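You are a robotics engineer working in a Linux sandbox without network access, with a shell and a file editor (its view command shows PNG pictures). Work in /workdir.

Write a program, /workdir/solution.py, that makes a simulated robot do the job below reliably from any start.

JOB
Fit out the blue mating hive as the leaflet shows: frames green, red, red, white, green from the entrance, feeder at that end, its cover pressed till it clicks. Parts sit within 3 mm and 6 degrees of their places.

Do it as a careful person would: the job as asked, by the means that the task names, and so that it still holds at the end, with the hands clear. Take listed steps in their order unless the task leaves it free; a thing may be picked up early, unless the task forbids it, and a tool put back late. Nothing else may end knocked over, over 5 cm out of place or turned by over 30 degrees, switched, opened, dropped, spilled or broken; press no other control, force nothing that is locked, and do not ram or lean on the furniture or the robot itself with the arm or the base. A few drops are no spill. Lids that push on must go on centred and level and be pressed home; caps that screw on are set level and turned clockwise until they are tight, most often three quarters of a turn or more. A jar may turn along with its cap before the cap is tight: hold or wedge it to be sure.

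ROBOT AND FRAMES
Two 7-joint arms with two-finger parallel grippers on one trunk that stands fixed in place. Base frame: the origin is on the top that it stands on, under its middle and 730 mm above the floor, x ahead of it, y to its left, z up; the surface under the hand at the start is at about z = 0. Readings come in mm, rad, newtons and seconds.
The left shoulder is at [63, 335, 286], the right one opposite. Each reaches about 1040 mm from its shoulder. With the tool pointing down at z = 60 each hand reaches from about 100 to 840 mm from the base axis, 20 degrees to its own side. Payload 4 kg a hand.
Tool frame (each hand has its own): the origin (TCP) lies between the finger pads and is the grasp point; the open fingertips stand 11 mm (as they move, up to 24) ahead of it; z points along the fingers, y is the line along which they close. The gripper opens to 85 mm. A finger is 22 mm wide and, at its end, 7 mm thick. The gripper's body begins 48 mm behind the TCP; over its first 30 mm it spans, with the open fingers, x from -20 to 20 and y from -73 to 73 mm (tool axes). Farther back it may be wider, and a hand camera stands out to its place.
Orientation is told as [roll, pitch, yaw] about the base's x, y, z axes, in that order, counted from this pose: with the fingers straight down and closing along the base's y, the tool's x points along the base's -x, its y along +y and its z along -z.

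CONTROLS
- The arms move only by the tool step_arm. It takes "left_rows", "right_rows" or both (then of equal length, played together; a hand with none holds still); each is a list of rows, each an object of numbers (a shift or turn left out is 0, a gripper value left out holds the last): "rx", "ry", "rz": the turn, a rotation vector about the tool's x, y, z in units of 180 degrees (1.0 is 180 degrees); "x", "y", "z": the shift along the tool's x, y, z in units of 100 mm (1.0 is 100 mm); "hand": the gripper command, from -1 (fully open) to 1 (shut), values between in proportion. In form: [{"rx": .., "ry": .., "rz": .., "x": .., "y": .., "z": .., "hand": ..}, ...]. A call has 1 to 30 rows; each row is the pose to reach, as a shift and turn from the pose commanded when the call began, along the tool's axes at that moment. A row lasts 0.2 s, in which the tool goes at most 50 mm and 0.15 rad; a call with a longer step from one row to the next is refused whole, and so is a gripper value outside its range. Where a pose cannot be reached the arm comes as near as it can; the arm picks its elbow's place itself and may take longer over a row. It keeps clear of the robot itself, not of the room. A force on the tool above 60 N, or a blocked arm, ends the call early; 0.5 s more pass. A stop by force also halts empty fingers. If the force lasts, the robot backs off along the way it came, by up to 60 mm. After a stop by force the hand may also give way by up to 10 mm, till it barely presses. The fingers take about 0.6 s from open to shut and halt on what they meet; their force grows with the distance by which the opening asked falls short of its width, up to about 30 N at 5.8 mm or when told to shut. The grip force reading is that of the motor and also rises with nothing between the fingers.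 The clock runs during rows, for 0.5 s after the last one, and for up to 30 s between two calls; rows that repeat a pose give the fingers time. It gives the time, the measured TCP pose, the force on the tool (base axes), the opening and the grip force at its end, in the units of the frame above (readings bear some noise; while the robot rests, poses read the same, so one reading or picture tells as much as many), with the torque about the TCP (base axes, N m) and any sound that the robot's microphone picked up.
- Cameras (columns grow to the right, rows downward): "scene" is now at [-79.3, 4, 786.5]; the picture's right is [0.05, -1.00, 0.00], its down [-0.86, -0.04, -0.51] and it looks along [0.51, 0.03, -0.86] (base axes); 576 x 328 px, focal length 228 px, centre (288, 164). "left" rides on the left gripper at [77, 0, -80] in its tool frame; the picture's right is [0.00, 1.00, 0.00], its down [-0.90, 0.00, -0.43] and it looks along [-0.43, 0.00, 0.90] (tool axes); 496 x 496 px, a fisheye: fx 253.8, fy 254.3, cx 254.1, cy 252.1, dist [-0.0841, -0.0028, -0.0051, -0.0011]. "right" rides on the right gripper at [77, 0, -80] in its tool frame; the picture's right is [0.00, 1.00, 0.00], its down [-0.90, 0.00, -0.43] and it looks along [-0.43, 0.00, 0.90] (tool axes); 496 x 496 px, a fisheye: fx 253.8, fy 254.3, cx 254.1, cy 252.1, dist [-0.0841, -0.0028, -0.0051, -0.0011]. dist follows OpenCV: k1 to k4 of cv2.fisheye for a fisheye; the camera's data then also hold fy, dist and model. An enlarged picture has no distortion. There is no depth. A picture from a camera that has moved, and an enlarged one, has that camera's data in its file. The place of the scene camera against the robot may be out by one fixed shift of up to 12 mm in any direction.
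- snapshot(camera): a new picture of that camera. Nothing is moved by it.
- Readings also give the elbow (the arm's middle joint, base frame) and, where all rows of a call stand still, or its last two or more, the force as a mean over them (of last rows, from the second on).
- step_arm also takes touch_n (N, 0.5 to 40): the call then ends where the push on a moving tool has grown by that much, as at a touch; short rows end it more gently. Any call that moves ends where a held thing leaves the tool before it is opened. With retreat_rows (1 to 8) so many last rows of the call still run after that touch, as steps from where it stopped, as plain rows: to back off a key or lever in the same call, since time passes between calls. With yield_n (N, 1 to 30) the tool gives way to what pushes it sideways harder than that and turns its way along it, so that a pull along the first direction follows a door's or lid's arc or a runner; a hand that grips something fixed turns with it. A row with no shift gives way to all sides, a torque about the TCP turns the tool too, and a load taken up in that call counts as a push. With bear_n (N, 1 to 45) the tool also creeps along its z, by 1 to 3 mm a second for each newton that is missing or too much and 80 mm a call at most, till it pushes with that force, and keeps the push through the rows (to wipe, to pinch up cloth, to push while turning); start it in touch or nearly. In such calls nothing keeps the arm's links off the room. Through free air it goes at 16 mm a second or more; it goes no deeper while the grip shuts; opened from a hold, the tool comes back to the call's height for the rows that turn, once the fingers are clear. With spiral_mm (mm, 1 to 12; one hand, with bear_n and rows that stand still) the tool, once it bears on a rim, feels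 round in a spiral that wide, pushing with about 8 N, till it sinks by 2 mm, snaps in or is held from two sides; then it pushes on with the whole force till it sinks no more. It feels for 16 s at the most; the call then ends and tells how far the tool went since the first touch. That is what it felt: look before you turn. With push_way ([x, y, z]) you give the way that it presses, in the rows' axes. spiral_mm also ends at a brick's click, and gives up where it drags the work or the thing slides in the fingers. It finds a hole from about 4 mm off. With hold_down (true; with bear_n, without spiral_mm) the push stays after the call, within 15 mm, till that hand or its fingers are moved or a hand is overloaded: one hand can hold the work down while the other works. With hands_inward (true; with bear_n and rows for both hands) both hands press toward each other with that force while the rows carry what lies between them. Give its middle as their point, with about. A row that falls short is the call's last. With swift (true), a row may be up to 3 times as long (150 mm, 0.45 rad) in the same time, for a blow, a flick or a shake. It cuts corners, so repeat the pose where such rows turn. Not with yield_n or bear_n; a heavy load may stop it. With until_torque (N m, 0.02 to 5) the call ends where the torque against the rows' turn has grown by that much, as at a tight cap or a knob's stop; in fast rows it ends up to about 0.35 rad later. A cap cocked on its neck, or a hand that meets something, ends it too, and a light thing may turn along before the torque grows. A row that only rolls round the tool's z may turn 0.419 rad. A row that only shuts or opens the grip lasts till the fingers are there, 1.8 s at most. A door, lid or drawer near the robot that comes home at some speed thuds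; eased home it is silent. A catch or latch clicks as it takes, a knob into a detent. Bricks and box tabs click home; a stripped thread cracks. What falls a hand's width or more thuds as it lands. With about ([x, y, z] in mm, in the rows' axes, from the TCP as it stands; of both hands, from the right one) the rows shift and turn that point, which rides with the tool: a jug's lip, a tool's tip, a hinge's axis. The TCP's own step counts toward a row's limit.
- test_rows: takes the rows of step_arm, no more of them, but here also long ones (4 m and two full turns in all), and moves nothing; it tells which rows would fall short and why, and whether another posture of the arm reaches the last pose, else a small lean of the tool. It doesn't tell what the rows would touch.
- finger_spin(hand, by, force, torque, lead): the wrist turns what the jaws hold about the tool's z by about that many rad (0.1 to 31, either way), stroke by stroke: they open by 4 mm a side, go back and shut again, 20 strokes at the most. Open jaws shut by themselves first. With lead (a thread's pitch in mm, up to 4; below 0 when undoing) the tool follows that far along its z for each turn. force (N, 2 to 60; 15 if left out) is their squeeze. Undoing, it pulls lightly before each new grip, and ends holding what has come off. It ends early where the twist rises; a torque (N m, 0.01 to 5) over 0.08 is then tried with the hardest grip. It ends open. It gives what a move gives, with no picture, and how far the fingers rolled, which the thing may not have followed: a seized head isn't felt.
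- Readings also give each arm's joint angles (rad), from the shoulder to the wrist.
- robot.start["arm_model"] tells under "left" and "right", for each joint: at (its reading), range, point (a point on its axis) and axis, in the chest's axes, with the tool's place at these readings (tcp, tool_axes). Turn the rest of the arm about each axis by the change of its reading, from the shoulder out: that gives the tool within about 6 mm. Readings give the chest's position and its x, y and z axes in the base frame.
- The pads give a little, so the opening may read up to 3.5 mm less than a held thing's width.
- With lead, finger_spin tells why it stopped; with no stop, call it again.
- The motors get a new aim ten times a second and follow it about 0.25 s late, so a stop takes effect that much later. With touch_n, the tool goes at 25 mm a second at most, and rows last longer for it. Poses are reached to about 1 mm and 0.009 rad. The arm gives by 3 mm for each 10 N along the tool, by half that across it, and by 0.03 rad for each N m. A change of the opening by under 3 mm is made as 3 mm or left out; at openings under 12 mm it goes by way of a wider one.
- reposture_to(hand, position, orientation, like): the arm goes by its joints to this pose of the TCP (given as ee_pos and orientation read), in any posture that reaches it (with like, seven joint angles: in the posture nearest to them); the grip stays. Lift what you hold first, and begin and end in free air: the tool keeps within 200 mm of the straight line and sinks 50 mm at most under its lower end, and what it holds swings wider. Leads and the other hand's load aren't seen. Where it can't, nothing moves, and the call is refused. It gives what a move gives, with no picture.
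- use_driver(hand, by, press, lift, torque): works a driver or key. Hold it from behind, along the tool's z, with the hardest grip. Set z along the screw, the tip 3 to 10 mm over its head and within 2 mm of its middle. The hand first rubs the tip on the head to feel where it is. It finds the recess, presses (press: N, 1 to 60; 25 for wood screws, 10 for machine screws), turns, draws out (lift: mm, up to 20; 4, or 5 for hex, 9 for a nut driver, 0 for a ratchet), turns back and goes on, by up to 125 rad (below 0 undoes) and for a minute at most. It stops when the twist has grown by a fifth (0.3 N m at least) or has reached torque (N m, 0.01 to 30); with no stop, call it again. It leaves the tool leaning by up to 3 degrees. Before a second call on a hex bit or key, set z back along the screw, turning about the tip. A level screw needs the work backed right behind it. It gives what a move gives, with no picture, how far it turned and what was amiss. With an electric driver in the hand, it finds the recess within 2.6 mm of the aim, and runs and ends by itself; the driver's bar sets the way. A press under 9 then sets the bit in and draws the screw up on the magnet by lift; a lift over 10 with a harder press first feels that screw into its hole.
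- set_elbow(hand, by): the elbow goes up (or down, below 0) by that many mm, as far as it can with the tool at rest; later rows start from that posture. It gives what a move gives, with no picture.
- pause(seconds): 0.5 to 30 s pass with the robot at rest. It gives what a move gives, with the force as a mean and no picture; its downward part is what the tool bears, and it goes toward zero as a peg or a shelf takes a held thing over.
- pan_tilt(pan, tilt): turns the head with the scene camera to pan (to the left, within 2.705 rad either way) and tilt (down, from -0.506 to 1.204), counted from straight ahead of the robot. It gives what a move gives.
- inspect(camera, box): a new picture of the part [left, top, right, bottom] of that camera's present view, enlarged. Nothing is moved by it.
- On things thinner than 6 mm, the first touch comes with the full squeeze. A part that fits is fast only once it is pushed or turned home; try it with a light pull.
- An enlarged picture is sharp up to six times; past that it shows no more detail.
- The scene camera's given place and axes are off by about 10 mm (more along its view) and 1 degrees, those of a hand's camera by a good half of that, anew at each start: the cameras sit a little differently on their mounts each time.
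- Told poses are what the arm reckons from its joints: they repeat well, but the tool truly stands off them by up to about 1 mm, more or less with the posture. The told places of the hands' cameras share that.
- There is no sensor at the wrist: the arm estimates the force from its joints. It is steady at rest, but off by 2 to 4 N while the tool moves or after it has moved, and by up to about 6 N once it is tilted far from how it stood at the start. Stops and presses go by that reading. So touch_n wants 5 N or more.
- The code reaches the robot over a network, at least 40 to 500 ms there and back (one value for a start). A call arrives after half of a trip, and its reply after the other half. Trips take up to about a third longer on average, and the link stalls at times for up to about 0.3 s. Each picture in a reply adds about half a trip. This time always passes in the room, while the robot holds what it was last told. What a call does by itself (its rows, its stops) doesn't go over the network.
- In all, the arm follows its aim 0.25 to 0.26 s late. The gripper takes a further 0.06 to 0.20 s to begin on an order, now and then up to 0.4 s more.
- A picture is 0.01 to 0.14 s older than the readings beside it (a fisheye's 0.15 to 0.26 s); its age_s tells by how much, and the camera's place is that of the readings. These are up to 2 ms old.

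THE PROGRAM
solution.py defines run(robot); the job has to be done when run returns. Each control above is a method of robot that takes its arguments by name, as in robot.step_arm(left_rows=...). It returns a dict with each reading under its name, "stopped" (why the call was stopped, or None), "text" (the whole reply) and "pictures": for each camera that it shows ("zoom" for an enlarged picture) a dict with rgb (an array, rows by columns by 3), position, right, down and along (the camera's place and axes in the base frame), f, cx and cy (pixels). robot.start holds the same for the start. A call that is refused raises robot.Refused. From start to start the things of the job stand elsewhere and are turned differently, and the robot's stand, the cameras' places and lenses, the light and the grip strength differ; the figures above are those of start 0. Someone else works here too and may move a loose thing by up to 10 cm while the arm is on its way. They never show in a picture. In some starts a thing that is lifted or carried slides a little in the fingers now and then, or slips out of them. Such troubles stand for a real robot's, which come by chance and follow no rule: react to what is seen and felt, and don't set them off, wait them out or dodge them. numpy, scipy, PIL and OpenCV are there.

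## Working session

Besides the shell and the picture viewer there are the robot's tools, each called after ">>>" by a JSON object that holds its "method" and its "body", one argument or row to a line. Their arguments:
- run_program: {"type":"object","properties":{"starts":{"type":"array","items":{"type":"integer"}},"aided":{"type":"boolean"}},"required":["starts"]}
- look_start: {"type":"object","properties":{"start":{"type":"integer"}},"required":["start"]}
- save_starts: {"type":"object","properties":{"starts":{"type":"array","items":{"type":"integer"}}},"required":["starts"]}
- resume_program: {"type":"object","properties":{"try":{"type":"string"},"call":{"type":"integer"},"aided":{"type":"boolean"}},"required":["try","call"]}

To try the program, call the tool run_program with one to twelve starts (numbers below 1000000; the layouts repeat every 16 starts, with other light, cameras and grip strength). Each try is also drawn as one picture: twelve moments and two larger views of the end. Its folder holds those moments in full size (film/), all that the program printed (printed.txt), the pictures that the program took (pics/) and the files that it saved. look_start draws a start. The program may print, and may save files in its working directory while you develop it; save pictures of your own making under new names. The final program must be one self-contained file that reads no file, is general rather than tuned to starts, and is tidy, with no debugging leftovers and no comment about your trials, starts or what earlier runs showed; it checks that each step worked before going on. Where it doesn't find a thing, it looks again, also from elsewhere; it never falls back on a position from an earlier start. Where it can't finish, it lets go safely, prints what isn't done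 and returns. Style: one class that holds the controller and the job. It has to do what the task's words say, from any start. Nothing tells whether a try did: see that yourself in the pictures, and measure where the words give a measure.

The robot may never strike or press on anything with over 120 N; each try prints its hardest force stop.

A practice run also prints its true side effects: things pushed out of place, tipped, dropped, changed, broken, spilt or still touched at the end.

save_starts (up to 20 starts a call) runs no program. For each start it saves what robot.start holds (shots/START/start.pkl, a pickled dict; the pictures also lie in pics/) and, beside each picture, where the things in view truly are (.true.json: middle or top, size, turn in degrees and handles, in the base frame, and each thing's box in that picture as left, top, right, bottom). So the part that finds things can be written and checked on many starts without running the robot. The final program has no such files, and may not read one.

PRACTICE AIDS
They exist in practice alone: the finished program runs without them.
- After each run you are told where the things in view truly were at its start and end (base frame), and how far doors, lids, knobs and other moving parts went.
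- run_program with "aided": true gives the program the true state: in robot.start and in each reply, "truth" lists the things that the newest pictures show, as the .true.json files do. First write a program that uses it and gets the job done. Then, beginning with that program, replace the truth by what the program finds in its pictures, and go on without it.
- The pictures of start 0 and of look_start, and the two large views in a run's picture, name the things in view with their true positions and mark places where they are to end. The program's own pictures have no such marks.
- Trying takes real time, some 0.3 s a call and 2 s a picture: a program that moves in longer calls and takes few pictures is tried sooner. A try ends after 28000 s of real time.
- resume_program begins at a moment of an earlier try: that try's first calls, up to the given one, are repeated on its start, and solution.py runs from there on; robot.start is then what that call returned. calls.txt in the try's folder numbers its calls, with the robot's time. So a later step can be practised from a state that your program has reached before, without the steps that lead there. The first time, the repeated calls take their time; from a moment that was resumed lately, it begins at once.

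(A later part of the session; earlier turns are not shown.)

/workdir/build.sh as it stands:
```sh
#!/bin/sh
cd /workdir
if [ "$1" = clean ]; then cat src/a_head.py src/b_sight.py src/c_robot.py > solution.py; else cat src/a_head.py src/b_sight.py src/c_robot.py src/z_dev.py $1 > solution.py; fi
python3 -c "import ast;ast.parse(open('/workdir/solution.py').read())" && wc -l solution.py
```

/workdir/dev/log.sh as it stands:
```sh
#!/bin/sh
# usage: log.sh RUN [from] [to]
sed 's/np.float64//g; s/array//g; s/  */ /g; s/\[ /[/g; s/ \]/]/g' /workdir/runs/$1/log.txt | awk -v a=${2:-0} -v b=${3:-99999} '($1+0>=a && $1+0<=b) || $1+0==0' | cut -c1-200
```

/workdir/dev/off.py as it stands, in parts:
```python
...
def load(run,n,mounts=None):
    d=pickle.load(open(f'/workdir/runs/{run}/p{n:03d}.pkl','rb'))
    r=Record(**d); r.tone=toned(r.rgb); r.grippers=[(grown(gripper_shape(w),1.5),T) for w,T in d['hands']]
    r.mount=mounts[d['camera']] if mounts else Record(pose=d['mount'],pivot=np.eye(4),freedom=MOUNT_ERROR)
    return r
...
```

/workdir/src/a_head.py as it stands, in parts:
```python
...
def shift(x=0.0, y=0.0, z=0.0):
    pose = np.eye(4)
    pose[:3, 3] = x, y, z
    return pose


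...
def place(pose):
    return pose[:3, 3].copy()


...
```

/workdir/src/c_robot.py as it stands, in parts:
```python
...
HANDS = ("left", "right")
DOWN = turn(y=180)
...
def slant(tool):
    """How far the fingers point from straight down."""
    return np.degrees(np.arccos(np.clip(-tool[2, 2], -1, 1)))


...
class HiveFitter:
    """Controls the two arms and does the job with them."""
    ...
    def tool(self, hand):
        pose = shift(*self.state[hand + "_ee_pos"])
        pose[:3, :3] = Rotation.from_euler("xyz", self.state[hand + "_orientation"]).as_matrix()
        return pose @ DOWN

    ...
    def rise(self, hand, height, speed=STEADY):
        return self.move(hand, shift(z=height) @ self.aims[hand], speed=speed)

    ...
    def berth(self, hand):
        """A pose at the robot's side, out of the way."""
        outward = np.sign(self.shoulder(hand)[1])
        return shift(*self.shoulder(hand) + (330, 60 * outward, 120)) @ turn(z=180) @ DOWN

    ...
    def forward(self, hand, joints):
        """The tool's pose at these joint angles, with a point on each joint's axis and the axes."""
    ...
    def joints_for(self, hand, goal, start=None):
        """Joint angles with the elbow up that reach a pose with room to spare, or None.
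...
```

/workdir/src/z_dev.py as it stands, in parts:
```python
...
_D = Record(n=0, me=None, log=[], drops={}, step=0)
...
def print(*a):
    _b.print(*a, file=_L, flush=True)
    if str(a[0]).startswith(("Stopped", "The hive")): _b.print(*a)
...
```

>>> {"method": "run_program", "body": {
  "starts": [25,26,28,29,30,31]
}}

```text
start 25: the program ran to its end; ended at 1040 s after 346 calls; force stops 0; side effects: none; picture: runs/018_start25/film.png
truly, at the start (base frame, mm): entrance gate middle [819.0, -234.0, 57.0], turned 135.0 degrees; foundation frame middle [580.0, -254.0, 69.0], turned 135.0 degrees; brood frame middle [654.0, -180.0, 69.0], turned 135.0 degrees; brood frame middle [555.0, -279.0, 69.0], turned 135.0 degrees; honey store frame middle [629.0, -205.0, 69.0], turned 135.0 degrees; foundation frame middle [605.0, -230.0, 69.0], turned 135.0 degrees; crown board middle [304.0, 43.0, 25.0], turned 135.0 degrees; queen cage middle [750.0, -304.0, 47.0], turned 135.0 degrees; syrup feeder middle [672.0, -382.0, 35.0], turned 135.0 degrees; bee guard middle [460.0, 120.0, 25.0], turned 135.0 degrees; hive roof middle [170.0, 191.0, 64.0], turned 135.0 degrees; feeder cover middle [392.0, 188.0, 22.0], turned 135.0 degrees; hive leaflet middle [443.0, -518.0, 133.0], turned 137.0 degrees; mating hive middle [460.0, -77.0, 79.0], turned 135.0 degrees; hive board middle [456.0, -39.0, 60.0], turned 135.0 degrees
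truly, at the end (base frame, mm): foundation frame middle [580.0, -254.0, 69.0], turned 135.0 degrees; brood frame middle [654.0, -180.0, 69.0], turned 135.0 degrees; brood frame middle [555.0, -279.0, 69.0], turned 135.0 degrees; honey store frame middle [629.0, -205.0, 69.0], turned 135.0 degrees; foundation frame middle [605.0, -230.0, 69.0], turned 135.0 degrees; crown board middle [449.0, -88.0, 150.0], turned 135.0 degrees; queen cage middle [412.0, -125.0, 126.0], turned 105.0 degrees; syrup feeder middle [672.0, -382.0, 35.0], turned 135.0 degrees; bee guard middle [460.0, 120.0, 25.0], turned 135.0 degrees; hive roof middle [170.0, 191.0, 64.0], turned 135.0 degrees; feeder cover middle [392.0, 188.0, 22.0], turned 135.0 degrees; hive leaflet middle [443.0, -518.0, 133.0], turned 137.0 degrees
Stopped, as harness done. Not fitted: red frame, white frame, green frame, crown board, queen cage, feeder, bee guard, feeder cover, roof.

start 26: the program ran to its end; ended at 1469 s after 399 calls; force stops 0; side effects: none; picture: runs/018_start26/film.png
truly, at the start (base frame, mm): entrance gate middle [819.0, -234.0, 57.0], turned 135.0 degrees; foundation frame middle [580.0, -254.0, 69.0], turned 135.0 degrees; brood frame middle [654.0, -180.0, 69.0], turned 135.0 degrees; brood frame middle [555.0, -279.0, 69.0], turned 135.0 degrees; honey store frame middle [629.0, -205.0, 69.0], turned 135.0 degrees; foundation frame middle [605.0, -230.0, 69.0], turned 135.0 degrees; crown board middle [304.0, 43.0, 25.0], turned 135.0 degrees; queen cage middle [750.0, -304.0, 47.0], turned 135.0 degrees; syrup feeder middle [672.0, -382.0, 35.0], turned 135.0 degrees; bee guard middle [460.0, 120.0, 25.0], turned 135.0 degrees; hive roof middle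 [170.0, 191.0, 64.0], turned 135.0 degrees; feeder cover middle [392.0, 188.0, 22.0], turned 135.0 degrees; hive leaflet middle [404.0, -512.0, 133.0], turned 138.0 degrees; mating hive middle [460.0, -77.0, 79.0], turned 135.0 degrees; hive board middle [456.0, -39.0, 60.0], turned 135.0 degrees
truly, at the end (base frame, mm): entrance gate middle [663.0, -66.0, 27.0], turned 147.0 degrees; foundation frame middle [580.0, -254.0, 69.0], turned 135.0 degrees; brood frame middle [654.0, -180.0, 69.0], turned 135.0 degrees; brood frame middle [555.0, -279.0, 69.0], turned 135.0 degrees; honey store frame middle [629.0, -205.0, 69.0], turned 135.0 degrees; foundation frame middle [605.0, -230.0, 69.0], turned 135.0 degrees; crown board middle [449.0, -88.0, 150.0], turned 135.0 degrees; queen cage middle [412.0, -125.0, 126.0], turned 145.0 degrees; syrup feeder middle [672.0, -382.0, 35.0], turned 135.0 degrees; bee guard middle [460.0, 120.0, 25.0], turned 135.0 degrees; hive roof middle [170.0, 191.0, 64.0], turned 135.0 degrees; feeder cover middle [392.0, 188.0, 22.0], turned 135.0 degrees; hive leaflet middle [404.0, -512.0, 133.0], turned 138.0 degrees
Stopped, as harness done. Not fitted: red frame, red frame, white frame, green frame, crown board, queen cage, feeder, bee guard, feeder cover, roof.

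start 28: the program ran to its end; ended at 678 s after 251 calls; force stops 0; side effects: none; picture: runs/018_start28/film.png
truly, at the start (base frame, mm): entrance gate middle [819.0, -234.0, 57.0], turned 135.0 degrees; foundation frame middle [580.0, -254.0, 69.0], turned 135.0 degrees; brood frame middle [654.0, -180.0, 69.0], turned 135.0 degrees; brood frame middle [555.0, -279.0, 69.0], turned 135.0 degrees; honey store frame middle [629.0, -205.0, 69.0], turned 135.0 degrees; foundation frame middle [605.0, -230.0, 69.0], turned 135.0 degrees; crown board middle [304.0, 43.0, 25.0], turned 135.0 degrees; queen cage middle [750.0, -304.0, 47.0], turned 135.0 degrees; syrup feeder middle [672.0, -382.0, 35.0], turned 135.0 degrees; bee guard middle [460.0, 120.0, 25.0], turned 135.0 degrees; hive roof middle [170.0, 191.0, 64.0], turned 135.0 degrees; feeder cover middle [392.0, 188.0, 22.0], turned 135.0 degrees; hive leaflet middle [417.0, -474.0, 133.0], turned 128.0 degrees; mating hive middle [460.0, -77.0, 79.0], turned 135.0 degrees; hive board middle [456.0, -39.0, 60.0], turned 135.0 degrees
truly, at the end (base frame, mm): entrance gate middle [531.0, -6.0, 67.0], turned 135.0 degrees; foundation frame middle [580.0, -254.0, 69.0], turned 135.0 degrees; brood frame middle [654.0, -180.0, 69.0], turned 135.0 degrees; brood frame middle [555.0, -279.0, 69.0], turned 135.0 degrees; honey store frame middle [630.0, -205.0, 69.0], turned 135.0 degrees; foundation frame middle [608.0, -232.0, 69.0], turned 135.0 degrees; crown board middle [449.0, -88.0, 150.0], turned 135.0 degrees; queen cage middle [412.0, -126.0, 126.0], turned -25.0 degrees; syrup feeder middle [672.0, -382.0, 35.0], turned 135.0 degrees; bee guard middle [460.0, 120.0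, 25.0], turned 135.0 degrees; hive roof middle [170.0, 191.0, 64.0], turned 135.0 degrees; feeder cover middle [392.0, 188.0, 22.0], turned 135.0 degrees; hive leaflet middle [417.0, -474.0, 133.0], turned 128.0 degrees
Stopped, as harness done. Not fitted: red frame, white frame, green frame, crown board, queen cage, feeder, bee guard, feeder cover, roof.

start 29: the program ran to its end; ended at 563 s after 190 calls; force stops 0; side effects: none; picture: runs/018_start29/film.png
truly, at the start (base frame, mm): entrance gate middle [819.0, -234.0, 57.0], turned 135.0 degrees; foundation frame middle [580.0, -255.0, 69.0], turned 135.0 degrees; brood frame middle [654.0, -180.0, 69.0], turned 135.0 degrees; brood frame middle [555.0, -279.0, 69.0], turned 135.0 degrees; honey store frame middle [629.0, -205.0, 69.0], turned 135.0 degrees; foundation frame middle [605.0, -230.0, 69.0], turned 135.0 degrees; crown board middle [304.0, 42.0, 25.0], turned 135.0 degrees; queen cage middle [750.0, -304.0, 47.0], turned 135.0 degrees; syrup feeder middle [672.0, -382.0, 35.0], turned 135.0 degrees; bee guard middle [460.0, 120.0, 25.0], turned 135.0 degrees; hive roof middle [170.0, 191.0, 64.0], turned 135.0 degrees; feeder cover middle [392.0, 187.0, 22.0], turned 135.0 degrees; mating hive middle [460.0, -78.0, 79.0], turned 135.0 degrees; hive leaflet middle [507.0, -498.0, 133.0], turned 135.0 degrees; hive board middle [456.0, -39.0, 60.0], turned 135.0 degrees
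truly, at the end (base frame, mm): foundation frame middle [580.0, -255.0, 69.0], turned 135.0 degrees; brood frame middle [654.0, -180.0, 69.0], turned 135.0 degrees; brood frame middle [555.0, -279.0, 69.0], turned 135.0 degrees; honey store frame middle [629.0, -205.0, 69.0], turned 135.0 degrees; foundation frame middle [605.0, -230.0, 69.0], turned 135.0 degrees; crown board middle [449.0, -88.0, 150.0], turned 135.0 degrees; queen cage middle [666.0, -301.0, 21.0], turned 132.0 degrees; syrup feeder middle [672.0, -382.0, 35.0], turned 135.0 degrees; bee guard middle [460.0, 120.0, 25.0], turned 135.0 degrees; hive roof middle [170.0, 191.0, 64.0], turned 135.0 degrees; feeder cover middle [392.0, 187.0, 22.0], turned 135.0 degrees; hive leaflet middle [507.0, -498.0, 133.0], turned 135.0 degrees
Stopped, as harness done. Not fitted: red frame, red frame, white frame, green frame, crown board, queen cage, feeder, bee guard, feeder cover, roof.

start 30: the program ran to its end; ended at 1147 s after 390 calls; force stops 0; side effects: none; picture: runs/018_start30/film.png
truly, at the start (base frame, mm): entrance gate middle [819.0, -234.0, 57.0], turned 135.0 degrees; foundation frame middle [580.0, -254.0, 69.0], turned 135.0 degrees; brood frame middle [654.0, -180.0, 69.0], turned 135.0 degrees; brood frame middle [555.0, -279.0, 69.0], turned 135.0 degrees; honey store frame middle [629.0, -205.0, 69.0], turned 135.0 degrees; foundation frame middle [605.0, -230.0, 69.0], turned 135.0 degrees; crown board middle [304.0, 43.0, 25.0], turned 135.0 degrees; queen cage middle [750.0, -304.0, 47.0], turned 135.0 degrees; syrup feeder middle [672.0, -382.0, 35.0], turned 135.0 degrees; bee guard middle [460.0, 120.0, 25.0], turned 135.0 degrees; hive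 roof middle [170.0, 191.0, 64.0], turned 135.0 degrees; feeder cover middle [392.0, 188.0, 22.0], turned 135.0 degrees; mating hive middle [460.0, -77.0, 79.0], turned 135.0 degrees; hive leaflet middle [373.0, -513.0, 133.0], turned 146.0 degrees; hive board middle [456.0, -39.0, 60.0], turned 135.0 degrees
truly, at the end (base frame, mm): entrance gate middle [763.0, -221.0, 26.0], turned 1.0 degrees; foundation frame middle [580.0, -254.0, 69.0], turned 135.0 degrees; brood frame middle [654.0, -180.0, 69.0], turned 135.0 degrees; brood frame middle [555.0, -279.0, 69.0], turned 135.0 degrees; honey store frame middle [629.0, -205.0, 69.0], turned 135.0 degrees; foundation frame middle [605.0, -230.0, 69.0], turned 135.0 degrees; crown board middle [449.0, -88.0, 150.0], turned 135.0 degrees; queen cage middle [412.0, -126.0, 126.0], turned 139.0 degrees; syrup feeder middle [672.0, -382.0, 35.0], turned 135.0 degrees; bee guard middle [460.0, 120.0, 25.0], turned 135.0 degrees; hive roof middle [170.0, 191.0, 64.0], turned 135.0 degrees; feeder cover middle [392.0, 188.0, 22.0], turned 135.0 degrees; hive leaflet middle [373.0, -513.0, 133.0], turned 146.0 degrees
Stopped, as harness done. Not fitted: red frame, red frame, white frame, green frame, crown board, queen cage, feeder, bee guard, feeder cover, roof.

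start 31: the program ran to its end; ended at 921 s after 348 calls; force stops 0; side effects: none; picture: runs/018_start31/film.png
truly, at the start (base frame, mm): entrance gate middle [819.0, -234.0, 57.0], turned 135.0 degrees; foundation frame middle [580.0, -254.0, 69.0], turned 135.0 degrees; brood frame middle [654.0, -180.0, 69.0], turned 135.0 degrees; brood frame middle [555.0, -279.0, 69.0], turned 135.0 degrees; honey store frame middle [629.0, -205.0, 69.0], turned 135.0 degrees; foundation frame middle [605.0, -230.0, 69.0], turned 135.0 degrees; crown board middle [304.0, 43.0, 25.0], turned 135.0 degrees; queen cage middle [750.0, -304.0, 47.0], turned 135.0 degrees; syrup feeder middle [672.0, -382.0, 35.0], turned 135.0 degrees; bee guard middle [460.0, 120.0, 25.0], turned 135.0 degrees; hive roof middle [170.0, 191.0, 64.0], turned 135.0 degrees; feeder cover middle [392.0, 188.0, 22.0], turned 135.0 degrees; mating hive middle [460.0, -77.0, 79.0], turned 135.0 degrees; hive board middle [456.0, -39.0, 60.0], turned 135.0 degrees; hive leaflet middle [364.0, -482.0, 133.0], turned 127.0 degrees
truly, at the end (base frame, mm): entrance gate middle [531.0, -6.0, 67.0], turned 135.0 degrees; foundation frame middle [580.0, -254.0, 69.0], turned 135.0 degrees; brood frame middle [654.0, -180.0, 69.0], turned 135.0 degrees; brood frame middle [555.0, -279.0, 69.0], turned 135.0 degrees; honey store frame middle [629.0, -205.0, 69.0], turned 135.0 degrees; foundation frame middle [605.0, -230.0, 69.0], turned 135.0 degrees; crown board middle [449.0, -88.0, 150.0], turned 135.0 degrees; queen cage middle [412.0, -125.0, 126.0], turned 149.0 degrees; syrup feeder middle [672.0, -382.0, 35.0], turned 135.0 degrees; bee guard middle [460.0, 120.0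, 25.0], turned 135.0 degrees; hive roof middle [170.0, 191.0, 64.0], turned 135.0 degrees; feeder cover middle [392.0, 188.0, 22.0], turned 135.0 degrees; hive leaflet middle [364.0, -482.0, 133.0], turned 127.0 degrees
Stopped, as harness done. Not fitted: red frame, white frame, green frame, crown board, queen cage, feeder, bee guard, feeder cover, roof.
```

```bash
cd /workdir; python3 dev/anom.py 018 | grep -v "align\|watch\|MOVE SHORT" | cut -c1-175
```

```text
== 018_start25
entran 179.4 FOUND entrance gate #41 [39, 41] sup 0.94 ev 174 [396.33 105.22 11.2 -0.02 -0.01 0.32] cpu 5 after 3 looks
entran 204.0 DROP at [378.69 102.46 63.8]
entran 208.0 insert #54 False [348.62 142.64 51.11 0.01 -0.11 0.28]
entran 241.0 views right [378.59 117. 70.] [61, 63] MISSING
entran 274.7 views right [378.39 125.87 27.51] [65, 67] MISSING
entran 274.7 FOUND entrance gate #67 [61, 63, 65, 67] fallen sup 0.74 ev 251 [352.41 211.81 28.53 98.93 14.22 12.19] cpu 18 after 2 looks
entran 274.7 plan right RELAY pinch [2, 0] tool yaw -118 slant 24.7 up [352.41 211.81 100.53] over [30.24 68.29 171.14 -0.04 -0.02 -0.04] cpu 10
entran 340.2 take #85 False 0.43 [-20.82 -16.3 244.65 17.93 -43.84 -128.71] 27.5 0.0
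entran 358.8 take #93 False 0.40 [43. 47.25 244.8 18.08 -43.83 -128.92] 27.5 0.1
entran 376.3 take #101 False 0.46 [-13.56 -6.02 244.75 23.76 -37.29 -110.16] 27.5 0.1
entran 393.1 take #109 False 0.47 [50.63 57.94 244.56 23.81 -37.23 -110.] 27.5 0.1
entran 412.7 take #117 False 0.41 [-30.94 -22.93 244.61 11.06 -49.86 -147.13] 27.5 0.2
entran 434.2 take #125 False 0.41 [7.97 12.49 254.01 47.28 -32.21 -134.44] 27.5 0.1
entran 454.7 take #133 False 0.40 [71.26 76.09 253.33 46.95 -32.32 -134.28] 27.5 0.0
entran 473.4 take #141 False 0.56 [3.32 33.42 250.19 48.07 -20.97 -116.19] 27.5 0.1
entran 489.8 take #149 False 0.54 [66.52 96.56 249.52 47.79 -20.39 -116.7] 28.1 0.1
entran 495.2 NOTE refused ('reposture_to',) right [440.17 -32.67 295.54] it found no way there; nothing moved
entran 495.2 NOTE refused ('reposture_to',) right [394.1 -386.6 405.7] it found no way there; nothing moved
entran 495.2 TRAVEL right [-46.22 96.61 -21.6 21.89 17.13 28.61] [0.216, 0.459, 0.01, 1.595, -0.906, 0.986, -0.796]
entran 495.2 HAND OVER #151 False
entran 522.2 PUT BACK
entran 552.3 views right [377.4 126.23 70.] [163, 165] MISSING
entran 581.8 views right [352.91 212.35 16.75] [167, 169] MISSING
entran 581.8 FOUND entrance gate #169 [163, 165, 167, 169] fallen sup 0.92 ev 327 [377.62 126.84 15.87 -79.51 -11.52 13.18] cpu 14 after 2 looks
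entran 581.8 plan right RELAY pinch [1, 0] tool yaw -119 slant 24.9 up [377.62 126.84 87.87] over [30.24 68.29 171.14 -0.04 -0.02 -0.04] cpu 7
entran 652.1 HAND OVER #192 True
queen  799.5 DROP at [321.86 -2.16 162.58]
queen  800.6 #272 step_arm {} ['heard: thud']
queen  803.7 insert #274 False [291.62 37.54 149.25 0.11 0.15 -0.06]
queen  872.2 FOUND queen cage #290 [280, 282, 284, 286, 288, 290] fallen sup 0.85 ev 248 [335.9 -9.37 13.08 0.02 0.1 24.2] cpu 16 after 2 looks
queen  897.6 take #295 False 0.57 [335.9 -9.37 13.08 0.02 0.1 24.2] 36.4 0.2
queen  968.5 FOUND queen cage #309 [299, 301, 303, 305, 307, 309] fallen sup 0.82 ev 230 [335.56 -9.44 13.57 -0.41 0.12 -170.9] cpu 15 after 2 looks
queen  Stopped, as harness done. Not fitted: red frame, white frame, green frame, crown board, queen cage, feeder, bee guard, feeder cover, roof.
queen  cpu 166.561085631 calls 344
== 018_start26
entran 193.4 DROP at [326.12 96.27 78.73]
entran 196.9 insert #53 False [295.16 138.86 67.13 -0.02 0.01 0.11]
entran 278.6 FOUND entrance gate #70 [60, 62, 64, 66, 68, 70] fallen sup 0.68 ev 298 [373.33 45.36 11.47 44.2 -99.13 -97.71] cpu 23 after 2 looks
entran 278.6 plan right RELAY pinch [4, 0] tool yaw 93 slant 14.4 up [373.33 45.36 83.47] over [30.83 68.33 170.03 -0.01 -0.02 -0.45] cpu 4
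entran 298.0 take #75 False 0.46 [373.33 45.36 11.47 44.2 -99.13 -97.71] 64.5 0.1
entran 368.8 FOUND entrance gate #89 [79, 81, 83, 85, 87, 89] fallen sup 0.69 ev 293 [373.57 45.47 11.25 43.55 -98.4 -97.93] cpu 19 after 2 looks
entran 398.4 take #100 False 0.69 [373.29 45.9 11.54 44.37 -98.62 -98.03] 28.0 0.1
entran 664.4 survey [148, 149, 150, 151, 152, 153]
entran 970.3 FOUND entrance gate #205 [195, 197, 199, 201, 203, 205] fallen sup 0.82 ev 498 [305.8 105.3 11.24 83.87 38.24 37.8] cpu 157 after 15 looks
entran 970.3 plan right RELAYRELAY pinch [8, 1, 0] tool yaw -86 slant 15.0 up [305.8 105.3 83.24] over [30.83 68.33 170.03 -0.01 -0.02 -0.45] cpu 3
entran 1036.4 HAND OVER #229 True
entran 1036.4 NOTE refused ('reposture_to',) left [430. 78.11 341.47] it found no way there; nothing moved
entran 1036.4 NOTE refused ('reposture_to',) left [391.2 395.2 405.7] it found no way there; nothing moved
entran 1036.4 TRAVEL left [-11.33 -2.4 -67.5 49.18 2.03 171.22] [-0.093, 0.689, -0.164, 2.082, -1.55, 1.506, -0.353]
entran 1036.4 NOTE refused ('reposture_to',) left [520. 78.11 341.47] it found no way there; nothing moved
entran 1036.4 NOTE refused ('reposture_to',) left [391.2 395.2 405.7] it found no way there; nothing moved
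entran 1036.4 TRAVEL left [-9.11 87.53 -70.28 49.18 2.03 171.22] [-0.093, 0.689, -0.164, 2.082, -1.55, 1.506, -0.353]
entran 1036.4 NOTE refused ('reposture_to',) left [403.29 73.4 341.47] it found no way there; nothing moved
entran 1036.4 NOTE refused ('reposture_to',) left [391.2 395.2 405.7] it found no way there; nothing moved
entran 1036.4 TRAVEL left [-11.82 -28.96 -61.97 47.45 31.21 163.8] [-0.093, 0.689, -0.164, 2.082, -1.55, 1.506, -0.353]
entran 1036.4 NOTE refused ('reposture_to',) left [493.29 73.4 341.47] it found no way there; nothing moved
entran 1036.4 NOTE refused ('reposture_to',) left [391.2 395.2 405.7] it found no way there; nothing moved
entran 1036.4 TRAVEL left [-9.6 60.97 -64.75 47.45 31.21 163.8] [-0.093, 0.689, -0.164, 2.082, -1.55, 1.506, -0.353]
entran 1036.4 NOTE refused ('reposture_to',) left [456.71 73.4 341.47] it found no way there; nothing moved
entran 1036.4 NOTE refused ('reposture_to',) left [391.2 395.2 405.7] it found no way there; nothing moved
entran 1036.4 TRAVEL left [-10.5 24.43 -63.62 -47.88 27.84 -168.13] [-0.093, 0.689, -0.164, 2.082, -1.55, 1.506, -0.353]
entran 1036.4 NOTE refused ('reposture_to',) left [429.38 78.11 341.33] it found no way there; nothing moved
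entran 1036.4 NOTE refused ('reposture_to',) left [391.2 395.2 405.7] it found no way there; nothing moved
entran 1036.4 TRAVEL left [-11.21 -3.03 -67.49 -43.91 -10.18 -151.02] [-0.093, 0.689, -0.164, 2.082, -1.55, 1.506, -0.353]
entran 1036.4 NOTE refused ('reposture_to',) left [519.38 78.11 341.33] it found no way there; nothing moved
entran 1036.4 NOTE refused ('reposture_to',) left [391.2 395.2 405.7] it found no way there; nothing moved
entran 1036.4 TRAVEL left [-8.98 86.9 -70.26 -43.91 -10.18 -151.02] [-0.093, 0.689, -0.164, 2.082, -1.55, 1.506, -0.353]
entran 1036.4 NOTE refused ('reposture_to',) left [492.7 73.19 341.33] it found no way there; nothing moved
entran 1036.4 NOTE refused ('reposture_to',) left [391.2 395.2 405.7] it found no way there; nothing moved
entran 1036.4 TRAVEL left [-9.47 60.39 -64.52 -50.49 -37.25 -150.17] [-0.093, 0.689, -0.164, 2.082, -1.55, 1.506, -0.353]
entran 1036.4 NOTE refused ('reposture_to',) left [456.13 73.61 341.33] it found no way there; nothing moved
entran 1036.4 NOTE refused ('reposture_to',) left [391.2 395.2 405.7] it found no way there; nothing moved
entran 1036.4 TRAVEL left [-10.39 23.84 -63.82 -36.47 15.97 -147.83] [-0.093, 0.689, -0.164, 2.082, -1.55, 1.506, -0.353]
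entran 1036.4 NOTE refused ('reposture_to',) left [546.13 73.61 341.33] it found no way there; nothing moved
entran 1036.4 NOTE refused ('reposture_to',) left [391.2 395.2 405.7] it found no way there; nothing moved
entran 1036.4 TRAVEL left [-8.16 113.77 -66.59 -36.47 15.97 -147.83] [-0.093, 0.689, -0.164, 2.082, -1.55, 1.506, -0.353]
entran 1036.4 HAND OVER #229 False
entran 1036.4 NOTE refused ('reposture_to',) left [752.42 -264.57 310.] it found no way there; nothing moved
entran 1036.4 NOTE refused ('reposture_to',) left [391.2 395.2 405.7] it found no way there; nothing moved
entran 1036.4 TRAVEL left [40.46 329.21 263.75 -2.35 106.96 -6.16] [-0.093, 0.689, -0.164, 2.082, -1.55, 1.506, -0.353]
entran 1046.7 #235 step_arm {} ['heard: thud']
entran 1047.8 #236 step_arm {} ['heard: thud']
entran 1048.8 PUT BACK
entran 1228.0 FOUND entrance gate #269 [259, 261, 263, 265, 267, 269] fallen sup 0.70 ev 171 [168.39 -65.74 117.43 -72.31 67.85 -72.64] cpu 47 after 5 looks
entran 1228.0 NOTE FAILED the entrance gate lies where no hand can take it
queen  1328.6 DROP at [358.79 8.13 143.55]
queen  1329.5 #324 step_arm {} ['heard: thud']
queen  1332.2 insert #326 False [328.76 51.55 131.81 0.05 0.03 0.]
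queen  1405.2 FOUND queen cage #342 [332, 334, 336, 338, 340, 342] fallen sup 0.91 ev 353 [358.62 9.66 11.93 -0.03 0.52 -156.84] cpu 16 after 2 looks
queen  Stopped, as harness done. Not fitted: red frame, red frame, white frame, green frame, crown board, queen cage, feeder, bee guard, feeder cover, roof.
queen  cpu 352.361210755 calls 377
== 018_start28
entran 193.1 DROP at [354.1 99.95 74.9]
entran 197.0 insert #52 False [324.6 140.52 63.94 0.03 0.02 0.1]
entran 224.8 views right [353.95 114.49 70.] [59, 61] MISSING
entran 271.6 FOUND entrance gate #67 [59, 61, 63, 65, 67] fallen sup 0.91 ev 515 [323.66 129.38 13.36 -55.65 -52.3 74.94] cpu 19 after 2 looks
entran 271.6 plan right RELAY pinch [1, 0] tool yaw -48 slant 10.0 up [323.66 129.38 85.36] over [29.61 67.52 169.85 -0.06 -0.04 0.04] cpu 4
entran 326.6 take #85 False 0.78 [4.3 -41.54 266.7 -24.35 -9.42 44.82] 28.1 0.0
entran 361.1 HAND OVER #99 True
queen  499.2 DROP at [287.27 -12.03 161.09]
queen  500.2 #183 step_arm {} ['heard: thud']
queen  503.1 insert #185 False [258.21 27.98 149.5 0.14 0.05 0.06]
queen  564.7 FOUND queen cage #201 [191, 193, 195, 197, 199, 201] fallen sup 0.80 ev 292 [266.29 -3.74 121.51 81.33 -50.26 93.] cpu 17 after 2 looks
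queen  564.7 plan right RELAY pinch [1, 0] tool yaw 72 slant 7.3 up [266.29 -3.74 193.51] over [29.22 -93.05 185.93 -0.14 -0.04 -0.03] cpu 9
queen  630.1 HAND OVER #224 True
queen  Stopped, as harness done. Not fitted: red frame, white frame, green frame, crown board, queen cage, feeder, bee guard, feeder cover, roof.
queen  cpu 130.810093741 calls 251
== 018_start29
entran 173.1 FOUND entrance gate #41 [39, 41] sup 0.95 ev 176 [396.84 106.58 10.77 -0.01 -0.02 -0.04] cpu 4 after 3 looks
entran 196.3 DROP at [372.24 102.89 67.26]
entran 200.1 insert #54 False [341.67 143. 55.42 -0.03 -0.01 0.24]
entran 227.7 views right [372.2 117.43 70.] [61, 63] MISSING
entran 275.0 views right [380.7 186.35 15.43] [65, 67] MISSING
entran 275.0 FOUND entrance gate #67 [61, 63, 65, 67] fallen sup 0.87 ev 226 [374.51 104.77 47.04 -101.64 2.82 -3.57] cpu 19 after 2 looks
entran 275.0 plan right RELAY pinch [1, 0] tool yaw -139 slant 18.4 up [374.51 104.77 119.04] over [30.88 69.23 170.03 0. -0.02 -0.23] cpu 8
entran 344.7 HAND OVER #91 True
queen  483.0 DROP at [318.81 -2.63 161.56]
queen  486.8 insert #173 False [288.78 37.49 149.42 0.03 0.06 0.]
queen  549.6 FOUND queen cage #189 [179, 181, 183, 185, 187, 189] fallen sup 0.79 ev 239 [336.64 -3.8 16.97 63.04 -65.54 70.44] cpu 16 after 2 looks
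queen  549.6 NOTE FAILED the queen cage lies where no hand can take it
queen  Stopped, as harness done. Not fitted: red frame, red frame, white frame, green frame, crown board, queen cage, feeder, bee guard, feeder cover, roof.
queen  cpu 125.435834609 calls 190
== 018_start30
       158.4 survey [43, 44, 45, 46, 47, 48]
entran 186.9 FOUND entrance gate #52 [50, 52] sup 0.96 ev 182 [395.29 106.13 11.42 -0.02 -0.01 0.11] cpu 8 after 5 looks
entran 212.0 DROP at [289.19 93.38 80.13]
entran 215.9 insert #66 False [258.75 133.23 66.57 0. 0.07 0.09]
entran 377.9 views right [381.57 115.95 70.] [97, 99] MISSING
entran 422.6 FOUND entrance gate #105 [97, 99, 101, 103, 105] fallen sup 0.81 ev 401 [312.57 88.16 11.82 79.75 51.28 51.59] cpu 56 after 6 looks
entran 422.6 plan right RELAY pinch [18, 0] tool yaw 21 slant 0.8 up [312.57 88.16 83.82] over [30.22 68.64 171.16 -0.03 -0.04 -0.02] cpu 3
entran 481.1 take #128 False 0.93 [-12.74 -26.9 251.27 20.21 -53.1 -126.37] 27.5 0.2
entran 510.1 take #141 False 0.94 [51.69 36.84 252.11 20.95 -53.01 -125.98] 27.5 0.1
entran 538.1 take #154 False 0.91 [-2.88 -12.42 251.83 27.42 -45.04 -107.44] 27.5 0.1
entran 565.8 take #167 False 0.89 [61.13 50.82 251.4 27.82 -45.25 -107.57] 27.5 0.1
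entran 596.6 take #180 False 0.92 [-25.96 -34.9 251.75 12.75 -59.99 -143.81] 27.5 0.1
entran 628.8 take #193 False 0.91 [14.51 0.66 259.35 50.47 -42.06 -133.07] 27.5 0.1
entran 660.8 take #206 False 0.91 [77.88 64.95 259.39 49.95 -41.88 -132.92] 27.5 0.0
entran 679.5 take #214 False 0.90 [14.24 21.39 260.08 52.85 -30.61 -115.42] 27.5 0.1
entran 707.2 take #227 False 0.89 [76.63 85.32 258.81 52.13 -30.3 -115.22] 27.5 0.0
entran 740.5 take #240 False 0.91 [8.1 -19.16 259.5 45.82 -54.05 -150.35] 27.5 0.1
entran 749.3 HAND OVER #242 False
entran 749.3 NOTE refused ('reposture_to',) right [687.87 -278.65 310.] it found no way there; nothing moved
entran 777.3 PUT BACK
entran 861.1 FOUND entrance gate #264 [254, 256, 258, 260, 262, 264] fallen sup 0.72 ev 313 [306.5 111.94 33.54 3.17 96.43 -64.49] cpu 20 after 2 looks
entran 861.1 NOTE FAILED the entrance gate lies where no hand can take it
queen  969.5 DROP at [379.1 15.81 93.4]
queen  973.4 insert #321 False [348.99 56.04 80.87 0.04 0.16 -0.]
queen  1039.8 FOUND queen cage #338 [328, 330, 332, 334, 336, 338] fallen sup 0.79 ev 184 [387.8 -15.69 17.99 37.87 -76.68 42.8] cpu 15 after 2 looks
queen  1039.8 plan right RELAY pinch [2, 0] tool yaw -172 slant 7.0 up [387.8 -15.69 89.99] over [30.32 -91.61 187.32 -0.03 -0.05 -0.06] cpu 4
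queen  1101.1 HAND OVER #362 True
queen  Stopped, as harness done. Not fitted: red frame, red frame, white frame, green frame, crown board, queen cage, feeder, bee guard, feeder cover, roof.
queen  cpu 184.59412293600002 calls 389
== 018_start31
entran 201.3 DROP at [291.88 94.46 79.63]
entran 205.4 insert #53 False [262.05 133.07 67.37 -0.04 0.02 0.02]
entran 287.2 views right [403.18 60.88 36.98] [66, 68] MISSING
entran 287.2 FOUND entrance gate #68 [60, 62, 64, 66, 68] fallen sup 0.84 ev 438 [316.4 77.86 26.35 49.85 76.12 25.17] cpu 24 after 2 looks
entran 287.2 plan right RELAYRELAY pinch [18, 1, 0] tool yaw 28 slant 4.3 up [316.4 77.86 98.35] over [30.07 68.98 170.06 0. -0.03 0.14] cpu 3
entran 313.8 NOTE refused ('reposture_to',) right [518.14 -62.41 314.57] it found no way there; nothing moved
entran 363.9 HAND OVER #93 True
entran 363.9 NOTE refused ('reposture_to',) left [430. 78.11 341.47] it found no way there; nothing moved
entran 363.9 NOTE refused ('reposture_to',) left [391.4 395.2 405.9] it found no way there; nothing moved
entran 363.9 TRAVEL left [71.88 15.35 -94.6 -14.47 15.08 -106.35] [0.098, 0.33, -0.115, 1.962, -1.517, 0.843, -2.098]
entran 363.9 NOTE refused ('reposture_to',) left [520. 78.11 341.47] it found no way there; nothing moved
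entran 363.9 NOTE refused ('reposture_to',) left [391.4 395.2 405.9] it found no way there; nothing moved
entran 363.9 TRAVEL left [-9.72 41.44 -67.04 -14.47 15.08 -106.35] [0.098, 0.33, -0.115, 1.962, -1.517, 0.843, -2.098]
entran 363.9 NOTE refused ('reposture_to',) left [403.29 73.4 341.47] it found no way there; nothing moved
entran 363.9 NOTE refused ('reposture_to',) left [391.4 395.2 405.9] it found no way there; nothing moved
entran 363.9 TRAVEL left [96.66 5.13 -98.81 -3.91 -2.47 -116.79] [0.098, 0.33, -0.115, 1.962, -1.517, 0.843, -2.098]
entran 363.9 NOTE refused ('reposture_to',) left [493.29 73.4 341.47] it found no way there; nothing moved
entran 363.9 NOTE refused ('reposture_to',) left [391.4 395.2 405.9] it found no way there; nothing moved
entran 363.9 TRAVEL left [15.05 31.23 -71.24 -3.91 -2.47 -116.79] [0.098, 0.33, -0.115, 1.962, -1.517, 0.843, -2.098]
entran 363.9 NOTE refused ('reposture_to',) left [456.71 73.4 341.47] it found no way there; nothing moved
entran 363.9 NOTE refused ('reposture_to',) left [391.4 395.2 405.9] it found no way there; nothing moved
entran 363.9 TRAVEL left [48.21 20.63 -82.44 -24.26 31.53 -93.98] [0.098, 0.33, -0.115, 1.962, -1.517, 0.843, -2.098]
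entran 363.9 NOTE refused ('reposture_to',) left [429.38 78.11 341.33] it found no way there; nothing moved
entran 363.9 NOTE refused ('reposture_to',) left [391.4 395.2 405.9] it found no way there; nothing moved
entran 363.9 TRAVEL left [72.5 15.28 -94.73 -2.68 5.59 -85.65] [0.098, 0.33, -0.115, 1.962, -1.517, 0.843, -2.098]
entran 363.9 NOTE refused ('reposture_to',) left [519.38 78.11 341.33] it found no way there; nothing moved
entran 363.9 NOTE refused ('reposture_to',) left [391.4 395.2 405.9] it found no way there; nothing moved
entran 363.9 TRAVEL left [-9.1 41.37 -67.17 -2.68 5.59 -85.65] [0.098, 0.33, -0.115, 1.962, -1.517, 0.843, -2.098]
entran 363.9 NOTE refused ('reposture_to',) left [492.7 73.19 341.33] it found no way there; nothing moved
entran 363.9 NOTE refused ('reposture_to',) left [391.4 395.2 405.9] it found no way there; nothing moved
entran 363.9 TRAVEL left [15.67 31.06 -71.18 3.28 -13.46 -94.29] [0.098, 0.33, -0.115, 1.962, -1.517, 0.843, -2.098]
entran 363.9 NOTE refused ('reposture_to',) left [456.13 73.61 341.33] it found no way there; nothing moved
entran 363.9 NOTE refused ('reposture_to',) left [391.4 395.2 405.9] it found no way there; nothing moved
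entran 363.9 TRAVEL left [48.77 20.68 -82.74 -8.38 23.83 -75.49] [0.098, 0.33, -0.115, 1.962, -1.517, 0.843, -2.098]
entran 363.9 NOTE refused ('reposture_to',) left [546.13 73.61 341.33] it found no way there; nothing moved
entran 363.9 NOTE refused ('reposture_to',) left [391.4 395.2 405.9] it found no way there; nothing moved
entran 363.9 TRAVEL left [-32.83 46.77 -55.18 -8.38 23.83 -75.49] [0.098, 0.33, -0.115, 1.962, -1.517, 0.843, -2.098]
entran 363.9 HAND OVER #93 False
entran 363.9 NOTE refused ('reposture_to',) left [782.19 -271.72 310.] it found no way there; nothing moved
entran 363.9 NOTE refused ('reposture_to',) left [391.4 395.2 405.9] it found no way there; nothing moved
entran 363.9 TRAVEL left [-193.56 -40.47 322.33 -64.82 6.86 -28.46] [0.098, 0.33, -0.115, 1.962, -1.517, 0.843, -2.098]
entran 377.7 #98 step_arm {} ['heard: thud, thud']
entran 379.4 PUT BACK
entran 454.3 FOUND entrance gate #114 [104, 106, 108, 110, 112, 114] fallen sup 0.83 ev 581 [135.64 97.12 10.39 10.12 -121.98 -122.72] cpu 20 after 2 looks
entran 454.3 plan right RELAY pinch [2, 0] tool yaw 54 slant 0.3 up [135.64 97.12 82.39] over [30.07 68.98 170.06 0. -0.03 0.14] cpu 6
entran 517.3 HAND OVER #138 True
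crown  602.8 #182 step_arm {} stopped in row 5 (left hand): the held thing left the tool ['heard: thud']
crown  602.8 insert #182 False [-194.46 -9.61 150.63 0.13 0.05 0.02]
crown  674.4 FOUND crown board #198 [188, 190, 192, 194, 196, 198] fallen sup 0.97 ev 1348 [-162.83 -48.38 11.56 0.05 0.01 0.1] cpu 23 after 2 looks
queen  763.0 DROP at [391.99 19.91 64.64]
queen  767.3 insert #249 False [361.97 58.25 52.31 -0.03 0.07 -0.]
queen  830.7 FOUND queen cage #266 [256, 258, 260, 262, 264, 266] fallen sup 0.87 ev 244 [394.7 19.54 15.72 -0.36 -0.38 -168.73] cpu 15 after 2 looks
queen  Stopped, as harness done. Not fitted: red frame, white frame, green frame, crown board, queen cage, feeder, bee guard, feeder cover, roof.
queen  cpu 175.536335232 calls 325
```

```bash
cd /workdir; dev/log.sh 018_start30 420 512 | cut -c1-190; python3 - <<'EOF'
import pickle
s=pickle.load(open('/workdir/shots/0/start.pkl','rb')); print(s['arm_model']['left']['range'])
EOF
sed -n 90,99p runs/018_start31/calls.txt | cut -c1-200
```

```text
 422.6 views right [394.02 53.16 22.94] [101, 103, 105] 
 422.6 FOUND entrance gate #105 [97, 99, 101, 103, 105] fallen sup 0.81 ev 401 [312.57 88.16 11.82 79.75 51.28 51.59] cpu 56
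 422.6 plan right RELAY pinch [18, 0] tool yaw 21 slant 0.8 up [312.57 88.16 83.82] over [30.22 68.64 171.16 -0.03 -0.04 -0.02] cpu 3
 444.6 take #113 True 0.81 [312.53 87.96 11.96 79.84 51.36 51.6] 18.0 39.7
 481.1 take #128 False 0.93 [-12.74 -26.9 251.27 20.21 -53.1 -126.37] 27.5 0.2
 510.1 take #141 False 0.94 [51.69 36.84 252.11 20.95 -53.01 -125.98] 27.5 0.1
Stopped, as harness done. Not fitted: red frame, red frame, white frame, green frame, crown board, queen cage, feeder, bee guard, feeder cover, roof.
cpu 184.59412293600002 calls 389
[[-3.05433, 3.05433], [-2.19911, 2.19911], [-3.05433, 3.05433], [0.03491, 2.53073], [-3.05433, 3.05433], [-2.04204, 2.04204], [-3.05433, 3.05433]]
90 351.8 s step_arm
91 352.9 s step_arm
92 355.6 s step_arm
93 363.9 s reposture_to
94 371.7 s step_arm
95 372.8 s step_arm
96 374.5 s step_arm
97 376.1 s step_arm
98 377.7 s step_arm
99 378.6 s step_arm
```

```bash
cd /workdir; cat > dev/x_probe.py <<'EOF'

def run(robot):
    st = dict(pickle_start())
    s = HiveFitter.__new__(HiveFitter); s.robot = robot; s.state = st; s.state.update(robot.start); _D.me = s
    s.aims = {h: s.tool(h) for h in HANDS}
    h = "left"
    _b.print(s.state["left_joint angles"], place(s.tool(h)), slant(s.tool(h)), s.state["right_joint angles"])
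    def tryit(name, goal, like):
        j = s.joints_for(h, goal)
        try:
            robot.reposture_to(hand=h, position=place(goal).tolist(), orientation=Rotation.from_matrix((goal @ DOWN)[:3, :3]).as_euler("xyz").tolist(), **({"like": j.tolist()} if like and j is not None else {}))
            _b.print(name, "ok", j); return True
        except robot.Refused as e: _b.print(name, like, "refused", j, str(e)[:80])
    if tryit("berth", s.berth(h), True) or tryit("berth", s.berth(h), False): return
    for k in range(4):
        s.rise(h, 50); _b.print(s.state["left_joint angles"], place(s.tool(h)))
        if tryit("berth after rise", s.berth(h), True): return
def pickle_start():
    return _pickle.load(open("/workdir/shots/0/start.pkl", "rb"))
EOF
./build.sh dev/x_probe.py
```

```text
1614 solution.py
```

>>> {"method": "resume_program", "body": {
  "try": "018_start31",
  "call": 93
}}

```text
start 31: the program ran to its end; ended at 370 s after 10 calls; force stops 0; side effects: hv gate is still touched; picture: runs/019_start31/film.png
truly, at the start (base frame, mm): entrance gate middle [819.0, -234.0, 57.0], turned 135.0 degrees; foundation frame middle [580.0, -254.0, 69.0], turned 135.0 degrees; brood frame middle [654.0, -180.0, 69.0], turned 135.0 degrees; brood frame middle [555.0, -279.0, 69.0], turned 135.0 degrees; honey store frame middle [629.0, -205.0, 69.0], turned 135.0 degrees; foundation frame middle [605.0, -230.0, 69.0], turned 135.0 degrees; crown board middle [304.0, 43.0, 25.0], turned 135.0 degrees; queen cage middle [750.0, -304.0, 47.0], turned 135.0 degrees; syrup feeder middle [672.0, -382.0, 35.0], turned 135.0 degrees; bee guard middle [460.0, 120.0, 25.0], turned 135.0 degrees; hive roof middle [170.0, 191.0, 64.0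], turned 135.0 degrees; feeder cover middle [392.0, 188.0, 22.0], turned 135.0 degrees; mating hive middle [460.0, -77.0, 79.0], turned 135.0 degrees; hive board middle [456.0, -39.0, 60.0], turned 135.0 degrees; hive leaflet middle [364.0, -482.0, 133.0], turned 127.0 degrees
truly, at the end (base frame, mm): entrance gate middle [530.0, -26.0, 528.0], turned -118.0 degrees; foundation frame middle [580.0, -254.0, 69.0], turned 135.0 degrees; brood frame middle [654.0, -180.0, 69.0], turned 135.0 degrees; brood frame middle [555.0, -279.0, 69.0], turned 135.0 degrees; honey store frame middle [629.0, -205.0, 69.0], turned 135.0 degrees; foundation frame middle [605.0, -230.0, 69.0], turned 135.0 degrees; crown board middle [304.0, 43.0, 25.0], turned 135.0 degrees; queen cage middle [750.0, -304.0, 47.0], turned 135.0 degrees; syrup feeder middle [672.0, -382.0, 35.0], turned 135.0 degrees; bee guard middle [460.0, 120.0, 25.0], turned 135.0 degrees; hive roof middle [170.0, 191.0, 64.0], turned 135.0 degrees; feeder cover middle [392.0, 188.0, 22.0], turned 135.0 degrees; hive leaflet middle [364.0, -482.0, 133.0], turned 127.0 degrees
[0.094, 0.332, -0.119, 1.967, -1.527, 0.843, -2.086] [519.5  -1.3 340.7] 64.11454524110371 [-0.134, 0.058, 0.049, 1.484, -0.007, 1.599, 0.183]
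berth True refused [-0.2   0.06  0.    1.49 -0.    1.6   0.2 ] it found no way there; nothing moved
berth False refused [-0.2   0.06  0.    1.49 -0.    1.6   0.2 ] it found no way there; nothing moved
[0.101, 0.253, -0.105, 1.876, -1.386, 0.869, -2.309] [519.4  -0.8 391.2]
berth after rise True refused [-0.2   0.06  0.    1.49 -0.    1.6   0.2 ] it found no way there; nothing moved
[0.113, 0.197, -0.089, 1.77, -1.267, 0.915, -2.51] [520.2  -1.1 441.2]
berth after rise True refused [-0.2   0.06  0.    1.49 -0.    1.6   0.2 ] it found no way there; nothing moved
[0.124, 0.159, -0.075, 1.651, -1.164, 0.974, -2.69] [519.9  -1.2 491.2]
berth after rise True refused [-0.2   0.06  0.    1.49 -0.    1.6   0.2 ] it found no way there; nothing moved
[0.134, 0.14, -0.063, 1.511, -1.077, 1.045, -2.859] [519.8  -1.5 541.2]
berth after rise True refused [-0.2   0.06  0.    1.49 -0.    1.6   0.2 ] it found no way there; nothing moved
```

```bash
cd /workdir; cat > dev/x_probe.py <<'EOF'

def run(robot):
    st = dict(pickle_start())
    s = HiveFitter.__new__(HiveFitter); s.robot = robot; s.state = st; s.state.update(robot.start); _D.me = s
    s.aims = {h: s.tool(h) for h in HANDS}
    h = "left"
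    def tryit(name, goal, like=None):
        try:
            r = robot.reposture_to(hand=h, position=place(goal).tolist(), orientation=Rotation.from_matrix((goal @ DOWN)[:3, :3]).as_euler("xyz").tolist(), **({"like": list(like)} if like is not None else {}))
            s.state.update(r); s.aims[h] = s.tool(h)
            _b.print(name, "ok", s.state["left_joint angles"], place(s.tool(h))); return True
        except robot.Refused as e: _b.print(name, "refused", like, place(goal))
    tryit("tiny", shift(z=20) @ s.tool(h), s.state["left_joint angles"])
    j0 = np.array(s.state["left_joint angles"]); j1 = s.joints_for(h, s.berth(h))
    for share in np.linspace(0, 1, 9)[1:]:
        j = j0 + (j1 - j0) * share
        tryit("share %.2f" % share, s.forward(h, j)[0], j.tolist())
    tryit("back", s.forward(h, j0)[0], j0.tolist())
    tryit("berth", s.berth(h), j1.tolist())
def pickle_start():
    return _pickle.load(open("/workdir/shots/0/start.pkl", "rb"))
EOF
./build.sh dev/x_probe.py
```

```text
1616 solution.py
```

>>> {"method": "resume_program", "body": {
  "try": "018_start31",
  "call": 93
}}

```text
start 31: the program ran to its end; ended at 380 s after 11 calls; force stops 0; side effects: hv gate is still touched; picture: runs/020_start31/film.png
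truly, at the start (base frame, mm): entrance gate middle [819.0, -234.0, 57.0], turned 135.0 degrees; foundation frame middle [580.0, -254.0, 69.0], turned 135.0 degrees; brood frame middle [654.0, -180.0, 69.0], turned 135.0 degrees; brood frame middle [555.0, -279.0, 69.0], turned 135.0 degrees; honey store frame middle [629.0, -205.0, 69.0], turned 135.0 degrees; foundation frame middle [605.0, -230.0, 69.0], turned 135.0 degrees; crown board middle [304.0, 43.0, 25.0], turned 135.0 degrees; queen cage middle [750.0, -304.0, 47.0], turned 135.0 degrees; syrup feeder middle [672.0, -382.0, 35.0], turned 135.0 degrees; bee guard middle [460.0, 120.0, 25.0], turned 135.0 degrees; hive roof middle [170.0, 191.0, 64.0], turned 135.0 degrees; feeder cover middle [392.0, 188.0, 22.0], turned 135.0 degrees; mating hive middle [460.0, -77.0, 79.0], turned 135.0 degrees; hive board middle [456.0, -39.0, 60.0], turned 135.0 degrees; hive leaflet middle [364.0, -482.0, 133.0], turned 127.0 degrees
truly, at the end (base frame, mm): entrance gate middle [390.0, 395.0, 377.0], turned 90.0 degrees; foundation frame middle [580.0, -254.0, 69.0], turned 135.0 degrees; brood frame middle [654.0, -180.0, 69.0], turned 135.0 degrees; brood frame middle [555.0, -279.0, 69.0], turned 135.0 degrees; honey store frame middle [629.0, -205.0, 69.0], turned 135.0 degrees; foundation frame middle [605.0, -230.0, 69.0], turned 135.0 degrees; crown board middle [304.0, 43.0, 25.0], turned 135.0 degrees; queen cage middle [750.0, -304.0, 47.0], turned 135.0 degrees; syrup feeder middle [672.0, -382.0, 35.0], turned 135.0 degrees; bee guard middle [460.0, 120.0, 25.0], turned 135.0 degrees; hive roof middle [170.0, 191.0, 64.0], turned 135.0 degrees; feeder cover middle [392.0, 188.0, 22.0], turned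 135.0 degrees; hive leaflet middle [364.0, -482.0, 133.0], turned 127.0 degrees
tiny ok [0.096, 0.298, -0.115, 1.934, -1.473, 0.852, -2.175] [519.5  -1.2 361. ]
share 0.12 ok [0.058, 0.267, -0.101, 1.88, -1.293, 0.944, -1.874] [505.2  17.6 371.5]
share 0.25 ok [0.019, 0.237, -0.089, 1.82, -1.103, 1.04, -1.585] [490.1  45.1 374. ]
share 0.38 ok [-0.019, 0.206, -0.08, 1.765, -0.915, 1.131, -1.288] [476.2  83.5 370.9]
share 0.50 ok [-0.065, 0.178, -0.072, 1.71, -0.738, 1.223, -0.986] [463.9 131.7 367.2]
share 0.62 ok [-0.101, 0.148, -0.061, 1.649, -0.546, 1.321, -0.702] [450.5 189.5 366.3]
share 0.75 ok [-0.138, 0.119, -0.049, 1.593, -0.361, 1.415, -0.401] [436.1 255.1 370.7]
share 0.88 ok [-0.176, 0.087, -0.031, 1.539, -0.182, 1.506, -0.098] [417.2 325.2 383. ]
share 1.00 ok [-0.208, 0.052, -0.012, 1.489, 0.002, 1.597, 0.194] [391.3 395.3 405.8]
back refused [0.096, 0.298, -0.115, 1.934, -1.473, 0.852, -2.175] [519.32  -1.51 361.45]
berth ok [-0.208, 0.054, -0.01, 1.487, 0.002, 1.597, 0.194] [391.4 395.4 405.8]
```

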